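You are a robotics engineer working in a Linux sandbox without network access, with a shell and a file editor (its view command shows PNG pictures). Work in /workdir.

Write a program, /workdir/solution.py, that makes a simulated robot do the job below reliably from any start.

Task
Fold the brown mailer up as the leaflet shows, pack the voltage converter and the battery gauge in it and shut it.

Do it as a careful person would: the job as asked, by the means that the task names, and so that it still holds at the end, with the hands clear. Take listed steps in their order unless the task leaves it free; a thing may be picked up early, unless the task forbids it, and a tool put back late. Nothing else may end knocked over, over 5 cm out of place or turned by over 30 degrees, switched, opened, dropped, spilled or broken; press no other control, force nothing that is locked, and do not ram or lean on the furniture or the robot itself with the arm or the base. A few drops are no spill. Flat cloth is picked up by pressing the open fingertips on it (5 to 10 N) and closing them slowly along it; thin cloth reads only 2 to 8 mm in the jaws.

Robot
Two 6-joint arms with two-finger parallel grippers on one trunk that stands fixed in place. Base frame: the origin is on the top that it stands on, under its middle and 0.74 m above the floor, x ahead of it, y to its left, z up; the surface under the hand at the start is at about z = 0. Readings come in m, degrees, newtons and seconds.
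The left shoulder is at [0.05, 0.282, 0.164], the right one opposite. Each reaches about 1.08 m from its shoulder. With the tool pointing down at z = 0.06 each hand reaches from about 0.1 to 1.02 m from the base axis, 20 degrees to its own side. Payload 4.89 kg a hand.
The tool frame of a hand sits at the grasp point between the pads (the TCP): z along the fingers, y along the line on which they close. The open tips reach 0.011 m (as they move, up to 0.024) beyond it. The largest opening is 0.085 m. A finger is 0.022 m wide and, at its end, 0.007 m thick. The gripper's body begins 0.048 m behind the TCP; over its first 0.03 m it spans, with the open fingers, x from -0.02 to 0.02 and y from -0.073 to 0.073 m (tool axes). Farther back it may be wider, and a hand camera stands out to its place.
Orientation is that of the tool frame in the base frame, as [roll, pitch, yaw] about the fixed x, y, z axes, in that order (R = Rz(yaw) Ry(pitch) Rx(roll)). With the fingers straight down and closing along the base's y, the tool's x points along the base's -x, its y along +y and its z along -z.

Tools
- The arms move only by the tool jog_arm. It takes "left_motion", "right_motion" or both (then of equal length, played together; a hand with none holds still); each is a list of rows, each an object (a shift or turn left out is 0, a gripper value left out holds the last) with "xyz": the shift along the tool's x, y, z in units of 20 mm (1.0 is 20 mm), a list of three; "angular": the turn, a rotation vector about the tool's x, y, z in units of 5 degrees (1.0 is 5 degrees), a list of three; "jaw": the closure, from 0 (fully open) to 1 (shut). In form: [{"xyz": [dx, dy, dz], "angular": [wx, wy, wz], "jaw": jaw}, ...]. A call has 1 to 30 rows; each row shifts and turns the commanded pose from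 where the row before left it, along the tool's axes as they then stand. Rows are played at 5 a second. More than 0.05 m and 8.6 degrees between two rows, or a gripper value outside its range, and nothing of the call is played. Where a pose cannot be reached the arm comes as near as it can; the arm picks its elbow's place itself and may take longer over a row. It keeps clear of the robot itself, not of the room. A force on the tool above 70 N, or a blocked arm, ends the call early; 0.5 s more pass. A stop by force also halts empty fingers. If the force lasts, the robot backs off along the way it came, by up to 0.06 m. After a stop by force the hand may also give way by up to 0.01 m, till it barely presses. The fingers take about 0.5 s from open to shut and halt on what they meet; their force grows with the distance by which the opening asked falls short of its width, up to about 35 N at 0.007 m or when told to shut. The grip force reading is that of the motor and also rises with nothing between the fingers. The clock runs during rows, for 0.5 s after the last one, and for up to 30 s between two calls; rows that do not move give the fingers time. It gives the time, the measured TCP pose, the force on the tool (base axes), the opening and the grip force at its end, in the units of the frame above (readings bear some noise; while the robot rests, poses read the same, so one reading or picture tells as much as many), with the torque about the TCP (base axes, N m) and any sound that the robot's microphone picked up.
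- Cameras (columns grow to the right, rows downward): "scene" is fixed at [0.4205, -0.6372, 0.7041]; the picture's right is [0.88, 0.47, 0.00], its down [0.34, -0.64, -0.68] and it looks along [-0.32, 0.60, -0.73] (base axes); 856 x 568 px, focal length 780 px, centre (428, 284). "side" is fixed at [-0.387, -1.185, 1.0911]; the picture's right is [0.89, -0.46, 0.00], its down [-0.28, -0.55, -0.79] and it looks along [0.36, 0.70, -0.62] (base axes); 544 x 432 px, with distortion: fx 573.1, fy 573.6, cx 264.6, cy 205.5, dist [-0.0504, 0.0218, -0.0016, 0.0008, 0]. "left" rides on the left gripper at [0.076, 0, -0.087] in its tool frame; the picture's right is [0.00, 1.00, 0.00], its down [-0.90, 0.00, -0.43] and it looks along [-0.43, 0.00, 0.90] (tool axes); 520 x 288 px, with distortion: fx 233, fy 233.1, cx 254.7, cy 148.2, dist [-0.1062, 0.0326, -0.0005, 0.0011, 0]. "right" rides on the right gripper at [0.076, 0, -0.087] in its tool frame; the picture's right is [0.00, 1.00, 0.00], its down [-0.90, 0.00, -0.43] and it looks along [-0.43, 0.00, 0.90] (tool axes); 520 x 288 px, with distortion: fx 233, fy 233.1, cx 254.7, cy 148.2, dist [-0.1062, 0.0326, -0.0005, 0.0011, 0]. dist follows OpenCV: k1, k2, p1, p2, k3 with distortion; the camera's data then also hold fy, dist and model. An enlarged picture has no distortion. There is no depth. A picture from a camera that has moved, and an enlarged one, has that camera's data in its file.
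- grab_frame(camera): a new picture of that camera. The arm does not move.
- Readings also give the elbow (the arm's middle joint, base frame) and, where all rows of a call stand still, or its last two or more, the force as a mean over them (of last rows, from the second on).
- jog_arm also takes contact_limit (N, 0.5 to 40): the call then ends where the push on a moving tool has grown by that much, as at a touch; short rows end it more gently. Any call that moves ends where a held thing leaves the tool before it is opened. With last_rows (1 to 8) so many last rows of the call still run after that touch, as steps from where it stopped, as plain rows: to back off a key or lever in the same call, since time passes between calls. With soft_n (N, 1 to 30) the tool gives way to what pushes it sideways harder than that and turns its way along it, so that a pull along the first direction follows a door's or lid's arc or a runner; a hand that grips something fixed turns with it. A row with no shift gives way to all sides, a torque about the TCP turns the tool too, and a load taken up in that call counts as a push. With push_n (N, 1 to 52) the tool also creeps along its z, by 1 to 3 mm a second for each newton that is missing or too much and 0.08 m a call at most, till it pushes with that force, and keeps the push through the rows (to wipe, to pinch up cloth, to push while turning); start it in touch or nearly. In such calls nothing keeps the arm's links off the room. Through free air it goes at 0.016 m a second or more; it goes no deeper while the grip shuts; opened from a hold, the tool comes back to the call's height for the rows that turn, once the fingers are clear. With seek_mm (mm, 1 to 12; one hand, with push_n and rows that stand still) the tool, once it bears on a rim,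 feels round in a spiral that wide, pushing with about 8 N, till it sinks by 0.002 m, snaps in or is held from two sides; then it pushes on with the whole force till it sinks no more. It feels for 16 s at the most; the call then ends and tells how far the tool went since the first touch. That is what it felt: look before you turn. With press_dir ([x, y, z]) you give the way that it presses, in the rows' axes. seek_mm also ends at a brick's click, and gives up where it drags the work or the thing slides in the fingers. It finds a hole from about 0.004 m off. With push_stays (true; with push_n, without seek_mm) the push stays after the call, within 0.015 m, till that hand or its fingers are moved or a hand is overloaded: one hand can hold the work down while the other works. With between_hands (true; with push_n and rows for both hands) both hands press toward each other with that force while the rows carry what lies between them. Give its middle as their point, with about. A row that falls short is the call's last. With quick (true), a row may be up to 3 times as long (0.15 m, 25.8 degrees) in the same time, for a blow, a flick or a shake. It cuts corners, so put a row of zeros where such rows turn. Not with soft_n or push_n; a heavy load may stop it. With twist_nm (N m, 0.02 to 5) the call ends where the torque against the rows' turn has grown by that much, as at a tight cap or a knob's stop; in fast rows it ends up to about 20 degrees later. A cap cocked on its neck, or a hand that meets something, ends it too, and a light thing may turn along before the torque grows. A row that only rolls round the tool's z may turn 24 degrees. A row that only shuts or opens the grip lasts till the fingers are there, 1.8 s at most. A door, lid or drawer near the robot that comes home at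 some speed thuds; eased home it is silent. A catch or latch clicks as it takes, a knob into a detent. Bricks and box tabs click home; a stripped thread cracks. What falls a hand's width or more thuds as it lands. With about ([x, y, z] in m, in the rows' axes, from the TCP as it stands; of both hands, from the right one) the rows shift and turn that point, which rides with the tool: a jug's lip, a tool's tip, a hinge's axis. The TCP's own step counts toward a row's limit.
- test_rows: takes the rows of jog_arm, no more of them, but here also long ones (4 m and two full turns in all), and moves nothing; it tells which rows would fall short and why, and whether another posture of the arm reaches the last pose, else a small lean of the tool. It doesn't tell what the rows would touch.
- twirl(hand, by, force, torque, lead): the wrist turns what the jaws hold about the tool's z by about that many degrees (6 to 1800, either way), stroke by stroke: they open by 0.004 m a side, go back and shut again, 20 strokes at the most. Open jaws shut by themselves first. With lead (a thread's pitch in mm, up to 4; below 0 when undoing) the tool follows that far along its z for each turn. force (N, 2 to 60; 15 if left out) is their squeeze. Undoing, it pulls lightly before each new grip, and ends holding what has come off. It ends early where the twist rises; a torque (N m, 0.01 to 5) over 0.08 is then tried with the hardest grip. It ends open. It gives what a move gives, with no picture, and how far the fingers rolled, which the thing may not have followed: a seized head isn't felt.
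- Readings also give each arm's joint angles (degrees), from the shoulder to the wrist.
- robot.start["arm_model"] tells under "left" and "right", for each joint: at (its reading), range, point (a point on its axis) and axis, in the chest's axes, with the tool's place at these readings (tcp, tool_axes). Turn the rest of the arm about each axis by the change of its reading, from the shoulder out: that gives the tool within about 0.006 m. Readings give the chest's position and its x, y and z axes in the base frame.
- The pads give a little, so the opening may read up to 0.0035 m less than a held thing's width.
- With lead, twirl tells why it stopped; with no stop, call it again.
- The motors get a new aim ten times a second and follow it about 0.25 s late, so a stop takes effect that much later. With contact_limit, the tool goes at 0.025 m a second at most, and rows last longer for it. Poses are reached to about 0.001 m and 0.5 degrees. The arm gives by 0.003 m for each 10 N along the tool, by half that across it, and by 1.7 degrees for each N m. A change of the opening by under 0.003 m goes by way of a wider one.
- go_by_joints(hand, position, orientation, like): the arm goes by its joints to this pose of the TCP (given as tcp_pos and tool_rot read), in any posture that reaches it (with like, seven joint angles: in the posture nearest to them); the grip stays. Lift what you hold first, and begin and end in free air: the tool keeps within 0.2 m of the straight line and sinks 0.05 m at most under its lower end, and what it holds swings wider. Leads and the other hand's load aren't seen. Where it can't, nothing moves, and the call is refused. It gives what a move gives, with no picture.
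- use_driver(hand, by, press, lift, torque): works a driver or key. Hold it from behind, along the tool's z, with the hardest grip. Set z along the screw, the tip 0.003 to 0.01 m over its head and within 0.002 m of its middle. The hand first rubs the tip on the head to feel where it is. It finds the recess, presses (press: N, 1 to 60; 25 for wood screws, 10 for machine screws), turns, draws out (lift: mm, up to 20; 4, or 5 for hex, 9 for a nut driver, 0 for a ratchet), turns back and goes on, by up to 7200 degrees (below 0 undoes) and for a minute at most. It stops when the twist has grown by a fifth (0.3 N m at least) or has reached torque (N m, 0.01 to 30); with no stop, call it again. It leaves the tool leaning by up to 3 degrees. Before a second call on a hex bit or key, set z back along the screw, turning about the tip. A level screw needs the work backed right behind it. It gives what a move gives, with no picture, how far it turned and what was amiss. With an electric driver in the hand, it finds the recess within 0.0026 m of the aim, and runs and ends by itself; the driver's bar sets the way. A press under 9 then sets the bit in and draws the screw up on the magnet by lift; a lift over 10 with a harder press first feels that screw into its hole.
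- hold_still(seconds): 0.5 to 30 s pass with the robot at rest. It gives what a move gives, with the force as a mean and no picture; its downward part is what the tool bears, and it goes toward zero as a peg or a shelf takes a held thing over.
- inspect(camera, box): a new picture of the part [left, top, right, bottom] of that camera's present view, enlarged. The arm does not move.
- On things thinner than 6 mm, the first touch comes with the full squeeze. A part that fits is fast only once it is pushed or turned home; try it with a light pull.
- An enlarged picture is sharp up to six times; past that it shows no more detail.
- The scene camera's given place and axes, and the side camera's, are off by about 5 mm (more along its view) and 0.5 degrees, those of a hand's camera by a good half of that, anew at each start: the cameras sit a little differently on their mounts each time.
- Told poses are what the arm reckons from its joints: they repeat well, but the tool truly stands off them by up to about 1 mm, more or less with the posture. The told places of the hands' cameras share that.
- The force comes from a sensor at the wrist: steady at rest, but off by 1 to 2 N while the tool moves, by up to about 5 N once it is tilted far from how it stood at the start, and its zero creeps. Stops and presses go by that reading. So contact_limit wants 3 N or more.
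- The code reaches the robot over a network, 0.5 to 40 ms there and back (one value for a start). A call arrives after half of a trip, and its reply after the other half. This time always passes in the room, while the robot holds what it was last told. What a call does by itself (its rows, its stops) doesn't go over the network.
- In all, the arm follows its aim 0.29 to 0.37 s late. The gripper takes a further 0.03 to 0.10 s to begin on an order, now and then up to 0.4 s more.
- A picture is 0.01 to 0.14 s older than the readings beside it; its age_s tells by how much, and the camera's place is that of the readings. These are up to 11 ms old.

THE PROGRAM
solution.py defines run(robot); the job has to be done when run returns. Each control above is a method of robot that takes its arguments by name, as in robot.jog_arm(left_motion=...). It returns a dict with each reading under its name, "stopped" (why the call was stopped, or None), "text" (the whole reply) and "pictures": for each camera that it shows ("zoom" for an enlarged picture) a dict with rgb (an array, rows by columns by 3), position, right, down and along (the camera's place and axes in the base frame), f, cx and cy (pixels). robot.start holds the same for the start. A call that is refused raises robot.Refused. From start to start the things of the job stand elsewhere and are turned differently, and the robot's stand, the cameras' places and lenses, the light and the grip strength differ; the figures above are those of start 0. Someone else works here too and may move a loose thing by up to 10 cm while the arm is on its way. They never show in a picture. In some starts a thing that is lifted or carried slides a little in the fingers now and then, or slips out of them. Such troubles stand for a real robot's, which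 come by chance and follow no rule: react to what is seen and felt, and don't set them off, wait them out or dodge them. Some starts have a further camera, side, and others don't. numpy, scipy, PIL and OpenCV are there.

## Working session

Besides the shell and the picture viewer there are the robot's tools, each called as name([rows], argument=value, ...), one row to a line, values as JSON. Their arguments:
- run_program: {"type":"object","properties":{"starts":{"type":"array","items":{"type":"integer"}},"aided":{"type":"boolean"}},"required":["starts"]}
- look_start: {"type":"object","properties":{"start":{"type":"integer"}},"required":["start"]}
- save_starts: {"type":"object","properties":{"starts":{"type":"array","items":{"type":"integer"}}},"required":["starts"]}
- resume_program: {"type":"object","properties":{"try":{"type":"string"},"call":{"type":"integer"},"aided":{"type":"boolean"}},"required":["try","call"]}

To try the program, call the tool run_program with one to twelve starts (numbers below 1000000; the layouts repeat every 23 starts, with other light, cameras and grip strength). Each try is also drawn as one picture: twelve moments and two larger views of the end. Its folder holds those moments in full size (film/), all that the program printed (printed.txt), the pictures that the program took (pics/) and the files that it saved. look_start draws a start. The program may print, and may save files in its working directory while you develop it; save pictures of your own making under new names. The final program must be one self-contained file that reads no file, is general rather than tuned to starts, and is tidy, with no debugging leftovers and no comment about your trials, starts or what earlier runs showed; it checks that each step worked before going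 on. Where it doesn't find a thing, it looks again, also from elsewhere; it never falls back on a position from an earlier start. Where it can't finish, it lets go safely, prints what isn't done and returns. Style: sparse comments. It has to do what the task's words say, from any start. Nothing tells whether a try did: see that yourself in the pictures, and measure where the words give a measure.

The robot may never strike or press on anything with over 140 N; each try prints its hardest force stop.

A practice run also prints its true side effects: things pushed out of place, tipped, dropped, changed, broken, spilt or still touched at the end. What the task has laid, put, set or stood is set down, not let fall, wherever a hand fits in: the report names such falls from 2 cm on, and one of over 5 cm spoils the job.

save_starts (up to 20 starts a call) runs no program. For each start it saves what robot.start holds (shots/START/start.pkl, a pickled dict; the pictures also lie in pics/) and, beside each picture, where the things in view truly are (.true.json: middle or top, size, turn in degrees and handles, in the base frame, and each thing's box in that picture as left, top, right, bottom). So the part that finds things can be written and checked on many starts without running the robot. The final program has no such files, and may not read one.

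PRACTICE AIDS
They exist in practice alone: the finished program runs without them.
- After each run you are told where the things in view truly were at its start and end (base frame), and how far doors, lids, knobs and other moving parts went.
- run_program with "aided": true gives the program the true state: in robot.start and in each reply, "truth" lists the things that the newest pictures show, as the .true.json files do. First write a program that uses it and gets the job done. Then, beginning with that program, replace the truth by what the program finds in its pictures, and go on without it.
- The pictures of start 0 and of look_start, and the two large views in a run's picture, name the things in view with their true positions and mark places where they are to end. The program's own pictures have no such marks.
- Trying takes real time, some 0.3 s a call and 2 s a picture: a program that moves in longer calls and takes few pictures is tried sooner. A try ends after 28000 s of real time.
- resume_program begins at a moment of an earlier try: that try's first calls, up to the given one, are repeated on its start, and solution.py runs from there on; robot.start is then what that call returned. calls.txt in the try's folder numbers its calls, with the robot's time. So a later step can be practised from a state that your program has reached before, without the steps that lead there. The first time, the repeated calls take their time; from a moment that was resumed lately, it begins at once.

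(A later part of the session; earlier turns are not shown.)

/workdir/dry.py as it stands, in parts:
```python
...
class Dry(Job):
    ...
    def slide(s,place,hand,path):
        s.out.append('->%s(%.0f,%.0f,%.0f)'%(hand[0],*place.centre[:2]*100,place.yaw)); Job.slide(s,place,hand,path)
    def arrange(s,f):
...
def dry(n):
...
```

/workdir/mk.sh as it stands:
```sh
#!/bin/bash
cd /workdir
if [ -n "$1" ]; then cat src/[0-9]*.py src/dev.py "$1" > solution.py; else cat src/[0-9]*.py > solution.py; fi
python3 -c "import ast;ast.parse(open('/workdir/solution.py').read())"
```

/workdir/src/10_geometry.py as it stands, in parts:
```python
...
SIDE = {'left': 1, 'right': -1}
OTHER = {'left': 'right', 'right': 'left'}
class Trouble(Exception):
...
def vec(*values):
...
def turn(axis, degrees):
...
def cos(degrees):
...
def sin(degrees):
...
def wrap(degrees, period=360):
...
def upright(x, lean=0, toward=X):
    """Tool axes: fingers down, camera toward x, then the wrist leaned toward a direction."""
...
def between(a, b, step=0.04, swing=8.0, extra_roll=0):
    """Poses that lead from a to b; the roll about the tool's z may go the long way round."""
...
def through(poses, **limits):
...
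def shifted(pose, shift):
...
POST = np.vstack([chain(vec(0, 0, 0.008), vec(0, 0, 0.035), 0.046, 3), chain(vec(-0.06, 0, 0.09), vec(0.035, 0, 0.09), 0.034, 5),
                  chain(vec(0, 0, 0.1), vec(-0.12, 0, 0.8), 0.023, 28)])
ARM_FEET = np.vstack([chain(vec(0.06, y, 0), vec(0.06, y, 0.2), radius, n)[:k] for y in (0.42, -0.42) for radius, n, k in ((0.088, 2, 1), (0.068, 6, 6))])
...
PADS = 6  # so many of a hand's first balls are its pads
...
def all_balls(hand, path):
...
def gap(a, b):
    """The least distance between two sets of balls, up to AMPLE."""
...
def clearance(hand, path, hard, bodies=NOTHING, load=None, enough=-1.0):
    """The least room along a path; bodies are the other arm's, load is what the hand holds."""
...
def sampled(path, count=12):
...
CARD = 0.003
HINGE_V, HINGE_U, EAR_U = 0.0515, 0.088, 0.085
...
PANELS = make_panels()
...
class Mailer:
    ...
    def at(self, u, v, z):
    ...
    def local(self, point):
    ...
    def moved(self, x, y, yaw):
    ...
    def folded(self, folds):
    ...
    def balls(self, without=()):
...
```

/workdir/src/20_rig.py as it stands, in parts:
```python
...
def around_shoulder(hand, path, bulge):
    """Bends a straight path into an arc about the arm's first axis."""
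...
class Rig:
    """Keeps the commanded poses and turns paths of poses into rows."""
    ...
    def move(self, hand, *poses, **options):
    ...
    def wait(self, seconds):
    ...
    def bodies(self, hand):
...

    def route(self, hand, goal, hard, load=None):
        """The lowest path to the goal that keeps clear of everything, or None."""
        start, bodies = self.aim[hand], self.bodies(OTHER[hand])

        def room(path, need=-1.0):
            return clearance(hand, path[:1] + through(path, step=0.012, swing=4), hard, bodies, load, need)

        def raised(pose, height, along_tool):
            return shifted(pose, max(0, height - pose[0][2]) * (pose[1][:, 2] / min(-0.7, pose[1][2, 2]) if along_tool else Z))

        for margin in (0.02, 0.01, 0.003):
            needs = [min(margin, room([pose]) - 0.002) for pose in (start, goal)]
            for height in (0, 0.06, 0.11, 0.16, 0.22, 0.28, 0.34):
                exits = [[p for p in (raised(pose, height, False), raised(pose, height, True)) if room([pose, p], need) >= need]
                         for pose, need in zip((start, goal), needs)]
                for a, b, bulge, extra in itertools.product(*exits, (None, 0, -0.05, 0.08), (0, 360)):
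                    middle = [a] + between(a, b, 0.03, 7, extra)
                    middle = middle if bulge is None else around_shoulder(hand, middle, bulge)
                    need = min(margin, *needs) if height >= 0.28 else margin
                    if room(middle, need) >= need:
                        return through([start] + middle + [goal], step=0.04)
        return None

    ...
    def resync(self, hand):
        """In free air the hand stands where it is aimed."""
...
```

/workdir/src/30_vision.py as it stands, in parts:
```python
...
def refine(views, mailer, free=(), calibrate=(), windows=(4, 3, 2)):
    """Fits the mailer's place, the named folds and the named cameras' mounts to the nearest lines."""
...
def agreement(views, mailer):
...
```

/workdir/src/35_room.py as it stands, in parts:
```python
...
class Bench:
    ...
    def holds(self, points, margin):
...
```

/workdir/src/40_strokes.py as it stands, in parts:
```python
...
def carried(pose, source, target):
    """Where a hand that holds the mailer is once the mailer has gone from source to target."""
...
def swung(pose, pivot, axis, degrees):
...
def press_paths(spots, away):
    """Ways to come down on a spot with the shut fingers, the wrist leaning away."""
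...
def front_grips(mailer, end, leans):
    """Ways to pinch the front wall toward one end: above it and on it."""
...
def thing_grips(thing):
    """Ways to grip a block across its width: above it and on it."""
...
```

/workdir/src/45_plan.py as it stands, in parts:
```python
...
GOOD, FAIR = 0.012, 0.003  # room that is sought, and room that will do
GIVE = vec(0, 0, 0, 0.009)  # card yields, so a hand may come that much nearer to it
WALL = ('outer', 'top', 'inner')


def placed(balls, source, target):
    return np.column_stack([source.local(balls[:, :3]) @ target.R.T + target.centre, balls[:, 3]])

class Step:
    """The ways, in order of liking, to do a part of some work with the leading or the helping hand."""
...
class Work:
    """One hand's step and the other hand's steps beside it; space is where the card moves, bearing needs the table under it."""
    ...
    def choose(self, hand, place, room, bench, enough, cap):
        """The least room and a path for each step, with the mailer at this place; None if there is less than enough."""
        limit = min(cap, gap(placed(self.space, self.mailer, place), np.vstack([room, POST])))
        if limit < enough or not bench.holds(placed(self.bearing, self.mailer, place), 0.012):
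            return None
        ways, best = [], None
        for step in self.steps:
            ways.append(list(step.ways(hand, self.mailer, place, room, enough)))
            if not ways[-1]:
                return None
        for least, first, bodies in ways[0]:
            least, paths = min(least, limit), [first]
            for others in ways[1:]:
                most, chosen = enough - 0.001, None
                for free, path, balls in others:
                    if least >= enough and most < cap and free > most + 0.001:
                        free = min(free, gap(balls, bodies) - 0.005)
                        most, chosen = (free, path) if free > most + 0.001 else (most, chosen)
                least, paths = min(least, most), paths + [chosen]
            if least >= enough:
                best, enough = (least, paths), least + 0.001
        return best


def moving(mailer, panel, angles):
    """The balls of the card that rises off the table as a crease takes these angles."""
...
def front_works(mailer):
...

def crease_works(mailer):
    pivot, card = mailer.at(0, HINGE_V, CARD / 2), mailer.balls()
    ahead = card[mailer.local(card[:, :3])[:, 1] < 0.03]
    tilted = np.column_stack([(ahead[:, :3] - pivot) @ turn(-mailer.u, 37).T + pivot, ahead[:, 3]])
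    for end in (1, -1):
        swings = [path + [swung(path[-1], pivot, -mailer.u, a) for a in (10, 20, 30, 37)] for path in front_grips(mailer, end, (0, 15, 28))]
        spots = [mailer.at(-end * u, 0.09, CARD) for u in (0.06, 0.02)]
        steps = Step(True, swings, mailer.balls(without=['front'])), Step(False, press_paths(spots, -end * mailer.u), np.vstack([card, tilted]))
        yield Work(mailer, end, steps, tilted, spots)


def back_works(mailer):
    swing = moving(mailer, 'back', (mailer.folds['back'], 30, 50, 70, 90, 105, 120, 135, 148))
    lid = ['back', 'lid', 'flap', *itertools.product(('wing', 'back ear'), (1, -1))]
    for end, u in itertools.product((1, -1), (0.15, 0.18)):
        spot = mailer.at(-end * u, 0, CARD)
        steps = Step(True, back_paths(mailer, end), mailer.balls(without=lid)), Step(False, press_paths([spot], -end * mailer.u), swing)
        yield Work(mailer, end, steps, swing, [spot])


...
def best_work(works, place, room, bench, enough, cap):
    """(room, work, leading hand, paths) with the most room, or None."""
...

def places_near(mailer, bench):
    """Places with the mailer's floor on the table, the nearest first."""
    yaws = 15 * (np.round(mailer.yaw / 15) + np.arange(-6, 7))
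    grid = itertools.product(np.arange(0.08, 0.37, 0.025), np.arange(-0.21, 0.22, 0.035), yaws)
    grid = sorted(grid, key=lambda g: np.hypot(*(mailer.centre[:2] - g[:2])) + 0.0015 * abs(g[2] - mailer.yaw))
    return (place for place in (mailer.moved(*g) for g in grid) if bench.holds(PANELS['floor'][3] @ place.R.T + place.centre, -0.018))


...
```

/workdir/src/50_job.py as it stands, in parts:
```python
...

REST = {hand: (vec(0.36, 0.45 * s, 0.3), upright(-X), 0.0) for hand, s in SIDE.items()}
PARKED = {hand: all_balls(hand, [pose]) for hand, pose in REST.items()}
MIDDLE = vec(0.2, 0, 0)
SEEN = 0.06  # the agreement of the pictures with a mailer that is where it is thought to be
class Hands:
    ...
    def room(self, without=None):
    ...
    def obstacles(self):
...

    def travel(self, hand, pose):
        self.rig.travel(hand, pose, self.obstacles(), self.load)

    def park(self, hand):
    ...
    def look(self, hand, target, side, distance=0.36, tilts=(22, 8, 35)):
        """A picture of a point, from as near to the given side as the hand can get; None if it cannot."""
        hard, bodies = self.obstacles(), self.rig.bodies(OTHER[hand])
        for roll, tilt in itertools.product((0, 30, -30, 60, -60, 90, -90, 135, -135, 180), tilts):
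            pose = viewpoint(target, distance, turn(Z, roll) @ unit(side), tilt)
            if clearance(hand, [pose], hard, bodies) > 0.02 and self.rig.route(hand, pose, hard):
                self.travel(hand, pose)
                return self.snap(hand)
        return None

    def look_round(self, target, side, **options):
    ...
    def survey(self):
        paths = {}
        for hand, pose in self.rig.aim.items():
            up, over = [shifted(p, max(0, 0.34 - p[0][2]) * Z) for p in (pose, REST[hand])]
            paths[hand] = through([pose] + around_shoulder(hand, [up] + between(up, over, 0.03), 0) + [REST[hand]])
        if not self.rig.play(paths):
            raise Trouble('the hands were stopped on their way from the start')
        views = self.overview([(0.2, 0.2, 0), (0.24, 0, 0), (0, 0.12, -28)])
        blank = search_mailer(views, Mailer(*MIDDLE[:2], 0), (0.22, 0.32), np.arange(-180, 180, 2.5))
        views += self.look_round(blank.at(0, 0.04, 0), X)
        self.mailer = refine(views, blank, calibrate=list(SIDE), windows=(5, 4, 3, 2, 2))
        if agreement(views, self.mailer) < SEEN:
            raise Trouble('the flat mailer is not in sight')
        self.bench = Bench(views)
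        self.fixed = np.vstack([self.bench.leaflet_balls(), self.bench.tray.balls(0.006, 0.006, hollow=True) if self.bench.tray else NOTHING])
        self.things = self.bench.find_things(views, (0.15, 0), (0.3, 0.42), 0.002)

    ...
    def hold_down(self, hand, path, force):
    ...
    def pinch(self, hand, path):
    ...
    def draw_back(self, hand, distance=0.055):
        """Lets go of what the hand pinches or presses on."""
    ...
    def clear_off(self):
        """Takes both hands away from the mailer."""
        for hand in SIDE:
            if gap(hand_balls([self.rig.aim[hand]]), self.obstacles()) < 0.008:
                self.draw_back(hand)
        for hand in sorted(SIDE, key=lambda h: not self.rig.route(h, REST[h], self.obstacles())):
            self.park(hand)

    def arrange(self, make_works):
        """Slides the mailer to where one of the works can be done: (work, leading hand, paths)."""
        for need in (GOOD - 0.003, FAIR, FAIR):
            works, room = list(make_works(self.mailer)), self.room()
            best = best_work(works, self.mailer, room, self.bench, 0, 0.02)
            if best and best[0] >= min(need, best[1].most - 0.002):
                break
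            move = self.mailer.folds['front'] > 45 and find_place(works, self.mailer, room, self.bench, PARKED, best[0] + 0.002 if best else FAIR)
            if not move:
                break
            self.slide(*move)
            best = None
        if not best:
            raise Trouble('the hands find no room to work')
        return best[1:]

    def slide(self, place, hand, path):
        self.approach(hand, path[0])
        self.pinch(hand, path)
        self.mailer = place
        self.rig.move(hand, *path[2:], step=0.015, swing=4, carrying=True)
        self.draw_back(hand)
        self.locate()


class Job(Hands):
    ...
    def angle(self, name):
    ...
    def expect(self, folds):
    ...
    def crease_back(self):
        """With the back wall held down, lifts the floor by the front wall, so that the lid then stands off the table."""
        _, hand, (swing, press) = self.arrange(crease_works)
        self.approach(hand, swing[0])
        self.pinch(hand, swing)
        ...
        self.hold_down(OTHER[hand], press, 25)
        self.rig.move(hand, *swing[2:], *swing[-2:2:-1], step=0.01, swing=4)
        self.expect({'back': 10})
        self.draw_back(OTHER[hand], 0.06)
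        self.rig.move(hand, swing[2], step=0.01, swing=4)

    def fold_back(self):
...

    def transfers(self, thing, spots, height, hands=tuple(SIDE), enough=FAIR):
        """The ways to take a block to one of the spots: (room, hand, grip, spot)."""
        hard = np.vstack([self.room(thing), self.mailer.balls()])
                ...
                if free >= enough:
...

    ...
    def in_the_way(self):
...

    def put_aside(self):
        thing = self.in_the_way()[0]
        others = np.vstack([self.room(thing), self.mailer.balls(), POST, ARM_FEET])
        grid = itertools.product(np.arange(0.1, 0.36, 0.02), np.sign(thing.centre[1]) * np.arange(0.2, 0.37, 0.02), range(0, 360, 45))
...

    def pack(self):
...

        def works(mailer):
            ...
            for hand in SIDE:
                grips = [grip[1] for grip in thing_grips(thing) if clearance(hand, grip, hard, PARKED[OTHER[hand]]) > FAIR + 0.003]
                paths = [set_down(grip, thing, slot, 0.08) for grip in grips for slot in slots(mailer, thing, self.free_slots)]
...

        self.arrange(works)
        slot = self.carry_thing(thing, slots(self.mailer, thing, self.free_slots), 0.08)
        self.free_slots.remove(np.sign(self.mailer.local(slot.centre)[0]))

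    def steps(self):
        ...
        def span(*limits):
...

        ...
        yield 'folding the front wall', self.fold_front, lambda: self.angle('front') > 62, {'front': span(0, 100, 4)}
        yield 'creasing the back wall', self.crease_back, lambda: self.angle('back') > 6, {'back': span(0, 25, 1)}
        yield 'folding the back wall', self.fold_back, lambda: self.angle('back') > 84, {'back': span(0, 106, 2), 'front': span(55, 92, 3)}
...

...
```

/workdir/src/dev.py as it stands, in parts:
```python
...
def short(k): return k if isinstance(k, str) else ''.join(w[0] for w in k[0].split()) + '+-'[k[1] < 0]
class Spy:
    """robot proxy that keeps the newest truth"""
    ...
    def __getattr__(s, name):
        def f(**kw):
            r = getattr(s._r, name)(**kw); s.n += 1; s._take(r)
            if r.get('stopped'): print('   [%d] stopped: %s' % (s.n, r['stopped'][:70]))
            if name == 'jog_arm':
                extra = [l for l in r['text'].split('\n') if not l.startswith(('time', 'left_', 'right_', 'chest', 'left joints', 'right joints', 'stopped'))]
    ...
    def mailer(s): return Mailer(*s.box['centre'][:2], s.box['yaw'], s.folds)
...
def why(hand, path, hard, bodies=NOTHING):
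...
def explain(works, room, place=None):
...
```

```bash
cd /workdir; cat > dbg.py <<'E'
import sys
ns=sys.argv[1:]; sys.argv=['x']
exec(open('dry.py').read().split("if __name__")[0])
def trav(self,hand,goal,hard,load=None,_t=Rig.travel):
    try: _t(self,hand,goal,hard,load)
    except Trouble:
        b=self.bodies(OTHER[hand]); s=self.aim[hand]
        print('ROUTE',hand,s[0],'->',goal[0],'z',goal[1][:,2],'x',goal[1][:,0],'other at',self.aim[OTHER[hand]][0])
        for n,p in (('start',s),('goal',goal)):
            print('  ',n,[why(hand,[shifted(p,h*Z)],hard,b) for h in (0,.04,.1,.2)],[why(hand,[shifted(p,-h*p[1][:,2])],hard,b) for h in (.04,.1,.2)])
        raise
Rig.travel=trav
for n in ns:
    j=dry(int(n)); o=j.out[-1]
    if 'fold_front' in o and 'room' in o: explain(list(front_works(j.mailer)),j.room())
    if 'transfer' in o:
        t=j.things[0]; print(t.centre,t.yaw)
        for h in SIDE: print(h,[why(h,g,j.room(t)-GIVE,PARKED[OTHER[h]]) for g in list(thing_grips(t))[:16]])
E
export OMP_NUM_THREADS=1; (python3 dbg.py 20 6 16 0 3 > a.txt 2>&1 & python3 dbg.py 21 2 > b.txt 2>&1; wait); cat a.txt b.txt | cut -c1-420
```

```text
ROUTE right [ 0.36 -0.45  0.3 ] -> [ 0.0755 -0.0968  0.0593] z [ 0.2026  0.0468 -0.9781] x [-0.5149 -0.8446 -0.147 ] other at [ 0.247  -0.1005  0.0486]
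   start ['table 29', 'table 29', 'table 29', 'table 29'] ['table 29', 'table 29', 'table 29']
   goal ['hand-post 27', 'table 29', 'table 29', 'beside 17'] ['table 29', 'table 29', 'beside 4']
20 (18,-10,58) | clpl | fowa L+20 | crwa L+20 FAIL the right hand finds no free way @trav<travel<crease_back cpu 6 t 77
ROUTE right [ 0.36 -0.45  0.3 ] -> [0.1945 0.1969 0.0603] z [-0.3673 -0.2668 -0.891 ] x [ 0.0941  0.9424 -0.321 ] other at [0.36 0.45 0.3 ]
   start ['table 29', 'table 29', 'table 29', 'table 29'] ['table 29', 'table 29', 'table 29']
   goal ['hand-other -0', 'hand-other -8', 'hand-other 15', 'table 29'] ['hand-other -9', 'hand-other 16', 'reach 28']
6 (16,14,-99) | clpl [l15 (28,-34)] | fowa L+10 FAIL the right hand finds no free way @trav<travel<approach cpu 4 t 16
16 (14,8,-101) | clpl [l15 (30,-32)] | fowa FAIL the hands find no room to work @arrange<fold_front<dry cpu 4 t 17
  end 1 space -25 l#0 card 30 hand-post -23 ; r#1 card 29 table 29
  end 1 space -25 r#4 card 30 lower-post -48 ; l#16 card 30 table 29
  end -1 space -25 l#0 card 30 reach 8 ; r#0 card 30 table 29
  end -1 space -25 r#5 card 30 lower-post -10 ; l#0 card 30 table 29
ROUTE left [0.2481 0.1731 0.0749] -> [0.36 0.45 0.3 ] z [ 0.  0. -1.] x [-1.  0.  0.] other at [ 0.36 -0.45  0.3 ]
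   start ['upper-room 28', 'upper-room 28', 'upper-room 28', 'upper-room 28'] ['upper-room 21', 'upper-room 12', 'upper-room 1']
   goal ['upper-room 10', 'upper-room 10', 'upper-room 10', 'upper-room 10'] ['upper-room 10', 'upper-room 10', 'upper-room 10']
0 (15,13,-64) | clpl [l15 (30,-34)] | fowa L-10 | crwa ->l(13,11,-60) L-20 | fowa ->l(18,11,-45) L-19 FAIL the left hand finds no free way @trav<travel<park cpu 29 t 247
3 (23,-2,69) | clpl [l15 (28,28)] | fowa L+20 | crwa L+20 | fowa ->l(28,-7,105) R-12 | roen ->l(28,-14,105) L+13 ->l(28,-14,180) L-19 | papa L02 FAIL no transfer @pack<dry cpu 20 t 516
[0.224 0.339 0.   ] 90.0
left ['reach -52', 'reach -52', 'reach -47', 'reach -47', 'self -56', 'self -56', 'reach -25', 'reach -25', 'self -57', 'self -57', 'reach -3', 'reach -3', 'self -52', 'self -59', 'hand-room 19', 'hand-room 19']
right ['hand-other -16', 'hand-other -16', 'hand-other -32', 'hand-other -32', 'hand-other -8', 'hand-other -8', 'hand-other -40', 'hand-other -40', 'reach -34', 'reach -34', 'hand-other -43', 'hand-other -43', 'reach -78', 'reach -78', 'hand-other -41', 'hand-other -41']
ROUTE right [ 0.36 -0.45  0.3 ] -> [ 0.0486 -0.1429  0.1111] z [ 0.2008 -0.0538 -0.9781] x [-0.2588 -0.9659  0.    ] other at [ 0.2806 -0.0644  0.0493]
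   start ['table 29', 'table 29', 'table 29', 'table 29'] ['table 29', 'table 29', 'table 29']
   goal ['hand-room 21', 'beside 18', 'beside -4', 'beside -11'] ['beside 22', 'beside 4', 'beside 2']
21 (10,-16,107) | clpl | fowa L-12 | crwa ->l(21,-14,105) L+14 | fowa ->l(28,-14,90) R-6 | roen L+10 ->l(23,-14,180) L-19 | papa L05 [l5 (20,-14)] L07 [l7 (25,-14)] | bewi L-20 ->l(23,-10,165) R+16 FAIL the right hand finds no free way @trav<travel<sweep cpu 50 t 623
2 (16,-8,74) | clpl | fowa L+20 | crwa L+20 | fowa ->l(23,-14,0) L+20 | roen ->l(28,-14,75) L+12 ->l(21,-18,165) L-19 | papa L02 FAIL no transfer @pack<dry cpu 73 t 515
[0.2184 0.3458 0.    ] 39.28940963745117
left ['reach -34', 'self -35', 'behind -114', 'behind -114', 'reach -6', 'self -20', 'behind -133', 'behind -133', 'reach -9', 'self -4', 'behind -130', 'behind -130', 'reach -13', 'self 19', 'reach -129', 'reach -129']
right ['hand-other 8', 'hand-other -41', 'hand-other -44', 'hand-other -75', 'hand-other 5', 'hand-other -21', 'hand-other -69', 'hand-other -69', 'reach -16', 'reach -16', 'hand-other -90', 'hand-other -90', 'reach -54', 'reach -54', 'hand-other -77', 'hand-other -77']
```

```bash
cd /workdir; python3 - <<'E'
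s=open('src/20_rig.py').read()
a=s.index('    def route(self'); b=s.index('    def travel')
s=s[:a]+'''    def route(self, hand, goal, hard, load=None, tries=1500):
        """A path to the goal that keeps clear of everything, or None."""
        ends, bodies = (self.aim[hand], goal), self.bodies(OTHER[hand])

        def free(path, need):
            return clearance(hand, path[:1] + through(path, step=0.012, swing=4), hard, bodies, load, need) >= need

        def raised(pose, height, along_tool):
            return shifted(pose, max(0, height - pose[0][2]) * (pose[1][:, 2] / min(-0.7, pose[1][2, 2]) if along_tool else Z))

        rooms = [clearance(hand, [pose], hard, bodies, load) - 0.002 for pose in ends]
        for margin, height in itertools.product((0.02, 0.01), (0, 0.06, 0.11, 0.16, 0.22, 0.3)):
            exits = [[p for p in (raised(pose, height, False), raised(pose, height, True)) if free([pose, p], min(margin, room))][:1]
                     for pose, room in zip(ends, rooms)]
            for a, b, bulge, extra in itertools.product(*exits, (None, 0, -0.05, 0.08), (0, 360)):
                middle = [a] + between(a, b, 0.03, 7, extra)
                middle = middle if bulge is None else around_shoulder(hand, middle, bulge)
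                if free(middle, margin):
                    return through([ends[0]] + middle + [goal])
        # Else two trees of random steps grow from the ends till they meet.
        trees, chance = [[[pose]] for pose in ends], np.random.default_rng(0)
        for n in range(tries):
            branch = trees[n % 2][chance.integers(len(trees[n % 2]))]
            p, R, jaw = branch[-1]
            size = chance.uniform(0.2, 1)
            pose = p + size * chance.normal((0, 0, 0.04), 0.07), turn(Z, size * chance.normal(0, 35)) @ turn(chance.normal(size=3), 14 * size) @ R, jaw
            if pose[1][2, 2] < -0.7 and pose[0][2] > min(p[2], 0.1) and free([branch[-1], pose], 0.01 if len(branch) > 1 else min(0.01, rooms[n % 2])):
                trees[n % 2].append(branch + [pose])
                for other in sorted(trees[1 - n % 2], key=lambda b: np.linalg.norm(b[-1][0] - pose[0]) + 0.1 * np.linalg.norm(b[-1][1] - pose[1]))[:3]:
                    if free([pose, other[-1]], 0.01):
                        return through((branch + [pose] + other[::-1])[::1 - 2 * (n % 2)])
        return None

'''+s[b:]
open('src/20_rig.py','w').write(s)

s=open('src/45_plan.py').read()
s=s.replace('''WALL = ('outer', 'top', 'inner')
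''','''WALL = ('outer', 'top', 'inner')
REST = {hand: (vec(0.46, 0.47 * s, 0.38), upright(-X), 0.0) for hand, s in SIDE.items()}
PARKED = {hand: all_balls(hand, [pose]) for hand, pose in REST.items()}
STAND = np.vstack([POST, ARM_FEET, *PARKED.values()])
''')
a=s.index('def places_near(')
s=s[:a]+'''def places_near(mailer, bench, room):
    """Free places with the mailer's floor on the table, the nearest first; a flat blank cannot be turned."""
    if mailer.folds['front'] > 45:
        grid = np.arange(0.08, 0.37, 0.025), np.arange(-0.21, 0.22, 0.035), 15 * (np.round(mailer.yaw / 15) + np.arange(-9, 10))
    else:
        grid = *(c + np.arange(-0.1, 0.11, 0.02) for c in mailer.centre[:2]), [mailer.yaw]
    fixed, card = np.vstack([room, STAND]), mailer.balls()
    for spot in sorted(itertools.product(*grid), key=lambda g: np.hypot(*(mailer.centre[:2] - g[:2])) + 0.002 * abs(g[2] - mailer.yaw)):
        place = mailer.moved(*spot)
        if bench.holds(PANELS['floor'][3] @ place.R.T + place.centre, -0.018) and gap(placed(card, mailer, place), fixed) >= min(GOOD, gap(card, fixed) + 0.003):
            yield place


def slide_path(mailer, place, room):
    """A hand and its path to slide the mailer to a place, by its front wall or else by pressing on it; or None."""
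    fixed, card = np.vstack([room, STAND]), mailer.balls()
    a, b = [vec(*spot.centre[:2], spot.yaw) for spot in (mailer, place)]
    for share in ((0.5, 0.5, 0.5), (1, 1, 0), (0, 0, 1), (1, 0, 0.5), (0, 1, 0.5)):
        corner = a + (b - a) * share
        way = [mailer.moved(*g) for p, q in ((a, corner), (corner, b)) for g in np.linspace(p, q, int(max(abs(q - p) / (0.012, 0.012, 3.5))) + 2)[1:]]
        # Card that starts against something may only move away from it.
        rooms = np.minimum([gap(placed(card, mailer, spot), fixed) for spot in [mailer] + way], 0.007)
        if (np.maximum.accumulate(rooms) - rooms).max() > 0.003:
            continue
        if mailer.folds['front'] > 45:
            grips = [grip for lean in (0, 15, 28) for end in (1, -1) for grip in front_grips(mailer, end, [lean])]
        else:
            grips = press_paths([mailer.at(0, 0.03, CARD)], X)
        for grip, hand in itertools.product(grips, SIDE):
            path = grip + [carried(grip[-1], mailer, spot) for spot in way]
            off = shifted(path[-1], -0.055 * path[-1][1][:, 2])
            if clearance(hand, sampled(path, 16) + [off], room, PARKED[OTHER[hand]], enough=0.008) >= 0.008 and all(
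                    gap(all_balls(hand, [pose])[PADS:], spot.balls(without=['front', 'floor']) - GIVE) > GOOD
                    for pose, spot in [(grip[-2], mailer), *sampled(list(zip(path[3:], way)), 3)]):
                return hand, path
    return None


def find_place(works, mailer, room, bench, enough):
    """The nearest place with good room for one of the works, else the best, else one on the way: (place, hand, path) or None."""
    best, beyond = None, []
    for place in places_near(mailer, bench, room):
        found = best_work(works, place, room, bench, enough, GOOD)
        way = found and slide_path(mailer, place, room)
        if way:
            best, enough = (place, *way), found[0] + 0.001
            if found[0] >= min(GOOD, found[1].most) - 0.001:
                break
        elif found:
            beyond.append(place)
    for halt in places_near(mailer, bench, room) if beyond and not best else ():
        way = any(slide_path(halt, place, room) for place in beyond[:2]) and slide_path(mailer, halt, room)
        if way:
            return halt, *way
    return best
'''
open('src/45_plan.py','w').write(s)

s=open('src/50_job.py').read()
s=s.replace('''REST = {hand: (vec(0.36, 0.45 * s, 0.3), upright(-X), 0.0) for hand, s in SIDE.items()}
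PARKED = {hand: all_balls(hand, [pose]) for hand, pose in REST.items()}
''','')
s=s.replace("self.mailer.folds['front'] > 45 and find_place(works, self.mailer, room, self.bench, PARKED, best[0]","find_place(works, self.mailer, room, self.bench, best[0]")
s=s.replace("for need in (GOOD - 0.003, FAIR, FAIR):","for need in (GOOD - 0.003, FAIR, FAIR, 0):")
s=s.replace('''        self.pinch(hand, path)
        self.mailer = place
        self.rig.move(hand, *path[2:], step=0.015, swing=4, carrying=True)
''','''        if self.mailer.folds['front'] > 45:
            self.pinch(hand, path)
            self.mailer = place
            self.rig.move(hand, *path[2:], step=0.015, swing=4, carrying=True)
        else:
            self.hold_down(hand, path, 15)
            self.mailer = place
            level = [shifted(pose, self.rig.aim[hand][0] - path[2][0]) for pose in path[3:]]
            self.rig.move(hand, *level, step=0.004, push_n=15, press_dir=(path[2][1].T @ -Z).tolist())
            self.rig.resync(hand)
''')
s=s.replace("self.rig.route(hand, pose, hard):","self.rig.route(hand, pose, hard, tries=0):").replace("not self.rig.route(h, REST[h], self.obstacles())","not self.rig.route(h, REST[h], self.obstacles(), tries=0)")
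s=s.replace('''            up, over = [shifted(p, max(0, 0.34 - p[0][2]) * Z) for p in (pose, REST[hand])]
            paths[hand] = through([pose] + around_shoulder(hand, [up] + between(up, over, 0.03), 0) + [REST[hand]])''','''            up = shifted(pose, max(0, 0.34 - pose[0][2]) * Z)
            paths[hand] = through([pose] + around_shoulder(hand, [up] + between(up, REST[hand], 0.03), 0))''')
s=s.replace('''    def put_aside(self):
        thing = self.in_the_way()[0]
''','''    def put_aside(self, thing=None):
        thing = thing or self.in_the_way()[0]
''')
s=s.replace('''        self.arrange(works)
        slot =''','''        if max((work.most for work in works(self.mailer)), default=0) < FAIR:
            return self.put_aside(thing)
        self.arrange(works)
        slot =''')
s=s.replace("clearance(hand, grip, hard, PARKED[OTHER[hand]]) > FAIR + 0.003","clearance(hand, grip, hard, PARKED[OTHER[hand]]) > GOOD")
s=s.replace("enough=FAIR):\n        \"\"\"The ways","enough=0.001):\n        \"\"\"The ways")
open('src/50_job.py','w').write(s)
E
./mk.sh e0.py; sed -i 's/Job.slide(s,place,hand,path)/s.rig.press=lambda *a:0; Job.slide(s,place,hand,path)/' dry.py
export OMP_NUM_THREADS=1; (timeout 570 python3 dry.py 5 8 13 21 0 6 > a.txt 2>&1 &  timeout 570 python3 dry.py 16 20 2 3 10 14 > b.txt 2>&1; wait); cat a.txt b.txt
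```

```text
5 (20,-18,114) | clpl [l15 (28,34)] | fowa L+20 | crwa ->l(23,-18,120) L+13 NOLOOK | fowa ->l(28,-7,105) R-12 | roen ->l(28,-14,105) L+13 ->l(28,-14,180) L-19 | papa L09 [l9 (26,-14)] L07 [l7 (31,-14)] | bewi L-20 ->l(31,-14,165) L+20 | befl R-17 | shli L-12 cpu 49 t 866
8 (14,-19,109) | clpl [l15 (26,30)] | fowa R-16 | crwa ->l(21,-14,105) L+14 | fowa ->l(28,-18,0) L+20 | roen ->l(28,-14,75) L+12 ->l(28,-14,180) L-19 | papa L07 [l7 (26,-14)] L07 [l7 (31,-14)] | bewi L-20 ->l(28,-7,180) R+16 | befl R-17 | shli L-12 cpu 60 t 879
13 (15,-16,55) | clpl [l15 (26,30)] | fowa L+20 | crwa L+20 | fowa ->l(21,-18,0) L+13 | roen ->l(28,-14,90) L+10 ->l(23,-14,180) L-19 | papa [l11 (22,24)] L07 [l7 (20,-14)] L08 [l8 (25,-14)] | bewi L-20 ->l(23,-10,165) R+16 | befl R-17 | shli ->l(21,-10,165) L+12 cpu 76 t 919
21 (10,-16,107) | clpl | fowa L-12 | crwa ->l(21,-14,105) L+14 | fowa ->l(28,-14,90) R-6 | roen L+10 ->l(23,-14,180) L-19 | papa L05 [r6 (20,-14)] L07 [l7 (25,-14)] | bewi L-20 ->l(23,-10,165) R+16 | befl R-17 | shli ->l(21,-10,165) L+12 cpu 65 t 860
0 (15,13,-64) | clpl [l15 (30,-34)] | fowa L-10 | crwa ->l(16,11,-60) L-20 | fowa ->l(18,11,-45) L-19 FAIL the left hand finds no free way @travel<park<clear_off cpu 32 t 260
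6 (16,14,-99) | clpl [l15 (28,-34)] | fowa L+10 | crwa ->l(13,11,-90) L-18 | fowa ->l(18,11,-60) L-20 FAIL the left hand finds no free way @travel<park<clear_off cpu 30 t 262
16 (14,8,-101) | clpl [l15 (30,-32)] | fowa ->l(18,6,-101) L-13 | crwa L-20 | fowa ->l(18,11,-45) R+10 FAIL the left hand finds no free way @travel<park<clear_off cpu 37 t 262
20 (18,-10,58) | clpl | fowa L+20 | crwa L+20 | fowa ->l(23,-14,0) L+20 | roen ->l(28,-14,75) L+12 ->l(26,-14,180) L-19 | papa R08 [r8 (23,-14)] R04 [r6 (28,-14)] | bewi L-20 ->l(26,-10,165) R+16 | befl R-17 | shli ->l(23,-10,165) L+12 cpu 55 t 879
2 (16,-8,74) | clpl | fowa L+20 | crwa L+20 | fowa ->l(23,-14,0) L+20 | roen ->l(28,-14,75) L+12 ->l(26,-14,180) L-19 | papa R06 [r6 (23,-14)] L07 [l7 (28,-14)] | bewi L-20 ->l(26,-10,165) R+16 | befl R-17 | shli ->l(23,-10,165) L+12 cpu 71 t 866
3 (23,-2,69) | clpl [l15 (28,28)] | fowa L+20 | crwa L+20 | fowa ->l(28,-7,105) R-12 | roen ->l(28,-14,105) L+13 ->l(28,-14,180) L-19 | papa [l15 (22,30)] L08 [l8 (26,-14)] L05 [l5 (31,-14)] | bewi L-20 ->l(28,-7,180) R+16 | befl R-17 | shli L-12 cpu 39 t 842
10 (20,-8,76) | clpl | fowa L+20 | crwa L+20 | fowa ->l(23,-14,0) L+20 | roen ->l(28,-18,90) L+20 ->l(23,-14,180) L-19 | papa L07 [l7 (20,-14)] L07 [l7 (25,-14)] | bewi L-20 ->l(23,-10,165) R+16 | befl R-17 | shli ->l(21,-10,165) L+12 cpu 63 t 859
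14 (28,-8,88) | clpl [l15 (26,30)] | fowa L+20 | crwa L+20 | fowa ->l(28,-7,105) R-12 | roen ->l(28,-14,105) L+13 ->l(28,-14,180) L-19 | papa L08 [l8 (26,-14)] L07 [l7 (31,-14)] | bewi L-20 ->l(31,-14,165) L+20 | befl R-17 | shli L-12 cpu 32 t 842
```

```bash
cd /workdir; python3 - <<'E'
s=open('src/45_plan.py').read()
s=s.replace('''STAND = np.vstack([POST, ARM_FEET, *PARKED.values()])
''','''SHOULDERS = np.array([(0.06 + 0.15 * cos(a), s * (0.42 + 0.15 * sin(a)), 0.164, 0.06) for s in (1, -1) for a in range(-130, -54, 15)])
STAND = np.vstack([POST, ARM_FEET, SHOULDERS, *PARKED.values()])
''').replace("np.vstack([room, POST])))","np.vstack([room, STAND])))")
open('src/45_plan.py','w').write(s)
E
./mk.sh e0.py; export OMP_NUM_THREADS=1; (timeout 570 python3 dbg.py 0 6 > a.txt 2>&1 &  timeout 570 python3 dbg.py 16 > b.txt 2>&1; wait); cat a.txt b.txt | cut -c1-400
```

```text
0 (15,13,-64) | clpl [l15 (30,-34)] | fowa L-10 | crwa ->l(16,11,-60) L-20 | fowa FAIL the hands find no room to work @arrange<fold_back<dry cpu 54 t 177
6 (16,14,-99) | clpl [l15 (28,-34)] | fowa L+10 | crwa ->l(13,11,-90) L-14 | fowa ->l(13,11,-60) ->l(18,7,-60) L-5 | roen ->r(33,14,-135) NOLOOK NOLOOK L-9 ->l(33,14,-120) R+19 | papa L08 [l8 (32,12)] L07 [l7 (35,16)] | bewi R+20 L-20 | befl ->l(33,14,-75) R+16 | shli L-12 cpu 112 t 854
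16 (14,8,-101) | clpl [l15 (30,-32)] | fowa ->l(18,6,-101) L-13 | crwa L-20 | fowa FAIL the hands find no room to work @arrange<fold_back<dry cpu 213 t 173
```

```bash
cd /workdir; python3 - <<'E'
s=open('src/45_plan.py').read()
a=s.index('def crease_works('); b=s.index('def back_works')
s=s[:a]+'''def crease_works(mailer):
    pivot, card = mailer.at(0, HINGE_V, CARD / 2), mailer.balls()
    ahead = card[mailer.local(card[:, :3])[:, 1] < 0.03]
    tilted = np.vstack([np.column_stack([(ahead[:, :3] - pivot) @ turn(-mailer.u, a).T + pivot, ahead[:, 3]]) for a in (25, 45, 60)])
    for end in (1, -1):
        swings = [path + [swung(path[-1], pivot, -mailer.u, a) for a in range(5, 61, 5)] for path in front_grips(mailer, end, (0, 15, 28))]
        spots = [mailer.at(-end * u, 0.09, CARD) for u in (0.07, 0.04)]
        steps = Step(True, swings, mailer.balls(without=['front'])), Step(False, press_paths(spots, -end * mailer.u), np.vstack([card, tilted]))
        yield Work(mailer, end, steps, np.vstack([tilted, moving(mailer, 'back', [28])]), spots)


'''+s[b:]
open('src/45_plan.py','w').write(s)
s=open('src/50_job.py').read()
s=s.replace('''        self.rig.move(hand, *swing[2:], *swing[-2:2:-1], step=0.01, swing=4)
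        self.expect({'back': 10})
        self.draw_back(OTHER[hand], 0.06)
        self.rig.move(hand, swing[2], step=0.01, swing=4)
''','''        self.rig.move(hand, *swing[2:], step=0.01, swing=4)
        self.rig.wait(2)
        self.rig.move(hand, *swing[:6:-1], step=0.01, swing=4)
        self.draw_back(OTHER[hand], 0.08)
        self.expect({'back': 26})
        self.park(OTHER[hand])
        self.rig.move(hand, *swing[7:1:-1], step=0.01, swing=4)
''').replace("lambda: self.angle('back') > 6, {'back': span(0, 25, 1)}","lambda: self.angle('back') > 12, {'back': span(0, 42, 1.5)}")
open('src/50_job.py','w').write(s)
E
./mk.sh e0.py; export OMP_NUM_THREADS=1; (timeout 570 python3 dbg.py 0 6 8 13 > a.txt 2>&1 &  timeout 570 python3 dbg.py 16 21 20 5 > b.txt 2>&1; wait); cat a.txt b.txt | cut -c1-400
```

```text
0 (15,13,-64) | clpl [l15 (30,-34)] | fowa L-10 | crwa ->l(18,11,-45) R+11 | fowa ->l(21,7,-45) L-15 | roen ->r(23,0,-60) R+5 ->r(31,-14,-60) L-18 | papa ->r(31,-10,-60) R07 [r7 (30,-8)] L06 [l6 (32,-13)] | bewi R+20 L-20 | befl ->r(33,-10,-90) L-17 | shli R+12 cpu 77 t 856
6 (16,14,-99) | clpl [l15 (28,-34)] | fowa L+10 | crwa ->l(13,11,-90) L-7 | fowa ->l(21,11,-75) L-15 | roen ->l(23,11,-75) ->r(33,14,-135) NOLOOK NOLOOK L-9 ->l(33,14,-120) R+19 | papa L08 [l8 (32,12)] L07 [l7 (35,16)] | bewi R+20 L-20 | befl ->l(33,14,-75) R+16 | shli L-12 cpu 171 t 864
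8 (14,-19,109) | clpl [l15 (26,30)] | fowa R-16 | crwa ->l(23,0,150) L+13 | fowa ->l(28,-7,105) R-14 | roen ->l(28,-14,105) L+13 ->l(28,-14,180) L-19 | papa L07 [l7 (26,-14)] L07 [l7 (31,-14)] | bewi L-20 ->l(28,-7,180) R+16 | befl R-17 | shli L-12 cpu 38 t 884
13 (15,-16,55) | clpl [l15 (26,30)] | fowa L+20 | crwa ->l(23,-18,15) L+20 | fowa ->l(23,-10,0) L+18 | roen ->l(28,-18,90) L+20 ->l(23,-14,180) L-19 | papa [l11 (22,24)] L07 [l7 (20,-14)] L08 [l8 (25,-14)] | bewi L-20 ->l(23,-10,165) R+16 | befl R-17 | shli ->l(21,-10,165) L+12 cpu 41 t 945
16 (14,8,-101) | clpl [l15 (30,-32)] | fowa ->l(18,6,-101) L-13 | crwa L-20 | fowa ->r(21,7,-120) R+18 | roen ->l(23,7,-120) ->l(28,4,-75) R+7 ->r(33,-14,-60) L-19 | papa R09 [r9 (32,-12)] L06 [l6 (35,-16)] | bewi R+20 L-20 | befl ->r(33,-10,-90) L-17 | shli R+12 cpu 90 t 853
21 (10,-16,107) | clpl | fowa L-12 | crwa ->l(23,0,150) L+13 | fowa ->l(28,0,270) R+20 | roen ->l(23,-3,225) L-16 ->r(23,0,315) R+19 | papa L05 [r6 (25,-2)] L07 [l7 (22,2)] | bewi R+20 ->r(23,-3,315) L-11 | befl ->r(23,-3,270) L-17 | shli R+12 cpu 72 t 872
20 (18,-10,58) | clpl | fowa L+20 | crwa ->l(23,-10,15) L+11 | fowa ->l(23,-10,0) L+18 | roen ->l(28,-14,75) L+12 ->l(26,-14,180) L-19 | papa R08 [r8 (23,-14)] R04 [r6 (28,-14)] | bewi L-20 ->l(26,-10,165) R+16 | befl R-17 | shli ->l(23,-10,165) L+12 cpu 60 t 929
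5 (20,-18,114) | clpl [l15 (28,34)] | fowa L+20 | crwa ->l(31,-14,75) R-20 | fowa R-11 | roen L+14 ->l(31,-14,180) L-19 | papa L09 [l9 (28,-14)] L07 [l7 (33,-14)] | bewi L-20 ->l(31,-14,165) L+20 | befl R-17 | shli L-12 cpu 45 t 822
```

```bash
cd /workdir; cat > e.py <<'E'
import sys, traceback
HELP = True
_run = run
def fs(folds, ref=None, tol=0):
    return ' '.join('%s=%.0f' % (short(k), v) for k, v in folds.items() if (abs(v - ref[k]) > tol if ref else abs(v) > 1.5))
class Dev(Job):
    n = 0
    def log(s, *a): print('[%d] t=%.0f' % (s.robot.n, s.rig.reading['time']), *a, flush=True)
    def truth(s): return s.robot.mailer() if s.robot.box else None
    def err(s, m):
        t = s.truth()
        return (*(t.local(m.centre)[:2] * 1000), wrap(m.yaw - t.yaw)) if t else (0, 0, 0)
    def dump(s, tag, views, prior, **more):
        t = s.truth(); s.n += 1
        pickle.dump(dict(tag=tag, views=[(v.name, {**v.picture, 'rgb': cv2.imencode('.png', v.rgb)[1]}, v.aims) for v in views], mounts={k: v.copy() for k, v in s.mounts.items()},
                         prior=prior and (*prior.centre[:2], prior.yaw, prior.folds), truth=t and (*t.centre[:2], t.yaw, t.folds), wood=s.bench and s.bench.wood, **more), open('d%02d_%s.pkl' % (s.n, tag), 'wb'))
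    def snap(s, hand):
        v = Job.snap(s, hand); v.aims = dict(s.rig.aim); s.recent = (getattr(s, 'recent', []) + [v])[-8:]; return v
    def survey(s):
        Job.survey(s); b = s.bench
        s.dump('survey', s.recent, s.mailer, bench=dict(wood=b.wood, depth=b.depth, leaflet=b.leaflet), tray=(b.tray.centre, b.tray.yaw, b.tray.length, b.tray.width), things=[(t.centre, t.yaw, t.length, t.width) for t in s.things])
        s.log('survey err %.1f %.1f %.1f' % s.err(s.mailer), 'agree %.2f' % agreement(s.recent, s.mailer), 'leaf', np.round(b.leaflet, 3), b.depth, 'things', [t.centre[:2].round(3).tolist() for t in s.things])
    def locate(s, scans=None, views=None):
        prior = s.mailer; views = views or s.look_round(prior.at(0, 0.02, 0.03), -prior.v)
        s.dump('locate', views, prior, scans=scans)
        try: Job.locate(s, scans, views)
        except Trouble as e:
            s.log('LOCATE FAILED')
            if not (HELP and s.truth()): raise
        t = s.truth(); m = s.mailer
        if not t: return s.log('  seen', m.centre[:2], '%.0f' % m.yaw, 'agree %.2f' % agreement(views, m), fs(m.folds, prior.folds, 2))
        e = s.err(m); bad = max(map(abs, e)) > 3
        s.log('  seen err %.1f %.1f %.1f' % e, 'BAD' * bad, 'moved %.0f %.0f %.0f' % s.err(prior), 'agree %.2f' % agreement(views, m), '| true', fs(t.folds, prior.folds, 3), '| est', fs(m.folds, t.folds, 4))
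        if HELP:
            if bad: s.mailer = m = m.moved(*t.centre[:2], m.yaw - e[2])
            s.mailer = m.folded({k: v for k, v in t.folds.items() if abs(v - m.folds[k]) > 6 and (isinstance(k, str) or k[0] not in WALL or k[1] in s.open_ends)})
    def confirm(s, hand):
        views = [s.snap(hand)]; s.dump('confirm', views, s.mailer); found = refine(views, s.mailer, windows=(8, 5, 3)); e = s.err(s.mailer)
        s.log('  confirm agree %.2f' % agreement(views, found), 'shift %.1f' % (1000 * np.linalg.norm(found.centre - s.mailer.centre)), 'true %.1f %.1f %.1f' % e)
        if max(map(abs, e)) > 5: raise Trouble('moved (truth)')
    def slide(s, place, hand, path):
        s.log('  slide', hand, place.centre[:2], place.yaw); Job.slide(s, place, hand, path)
    def arrange(s, f):
        t = time.process_time(); w, h, p = Job.arrange(s, f)
        s.log('  plan', h, w.end, 'room %.0f' % (1000 * w.choose(h, s.mailer, s.room(), s.bench, -1, .02)[0]), [[q is k for q in st.paths].index(True) for st, k in zip(w.steps, p)], 'cpu %.0f' % (time.process_time() - t)); return w, h, p
    def note_thing(s, thing, seen):
        s.dump('thing', s.recent[-1:], s.mailer, thing=(thing.centre, thing.yaw, thing.length, thing.width), true=[t for t in s.robot.truth if t['name'] in ('voltage converter', 'battery gauge')])
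        T = [t for t in s.robot.truth if t['name'] in ('voltage converter', 'battery gauge')]
        f = lambda b: b and T and min(((np.linalg.norm(b.centre[:2] - t['centre'][:2]).round(4), ((b.centre[:2] - t['centre'][:2]) * 1000).round(1).tolist(), round(wrap(b.yaw - t['yaw'], 180)), round(b.length * 1000), round(b.width * 1000)) for t in T))[1:]
        s.log('  thing', f(thing), 'close', f(seen))
    def do(s, name, step, done, scans):
        def logged():
            s.log(name); step()
        Job.do(s, name, logged, done, scans)
def run(robot):
    out = sys.stdout; sys.stdout = open('log.txt', 'w')
    robot = Spy(robot); job = Dev(robot)
    try:
        job.survey()
        for step in job.steps(): job.do(*step)
        msg = 'DONE'
    except Exception as e:
        traceback.print_exc(file=sys.stdout, limit=-4); msg = 'FAIL %s' % e
    t = job.truth(); job.log(msg, t and fs(t.folds)); sys.stdout = out; print(msg)
E
python3 - <<'E'
s=open('/workdir/src/dev.py').read()
s=s.replace('''            if r.get('stopped'): print('   [%d] stopped: %s' % (s.n, r['stopped'][:70]))
''','''            if r.get('stopped') and not (kw.get('contact_limit', 99) < 10 and 'changed by' in r['stopped']): print('   [%d] stop: %s' % (s.n, r['stopped'][11:75]))
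''')
open('/workdir/src/dev.py','w').write(s)
E
./mk.sh e.py
```

```text
(no output)
```

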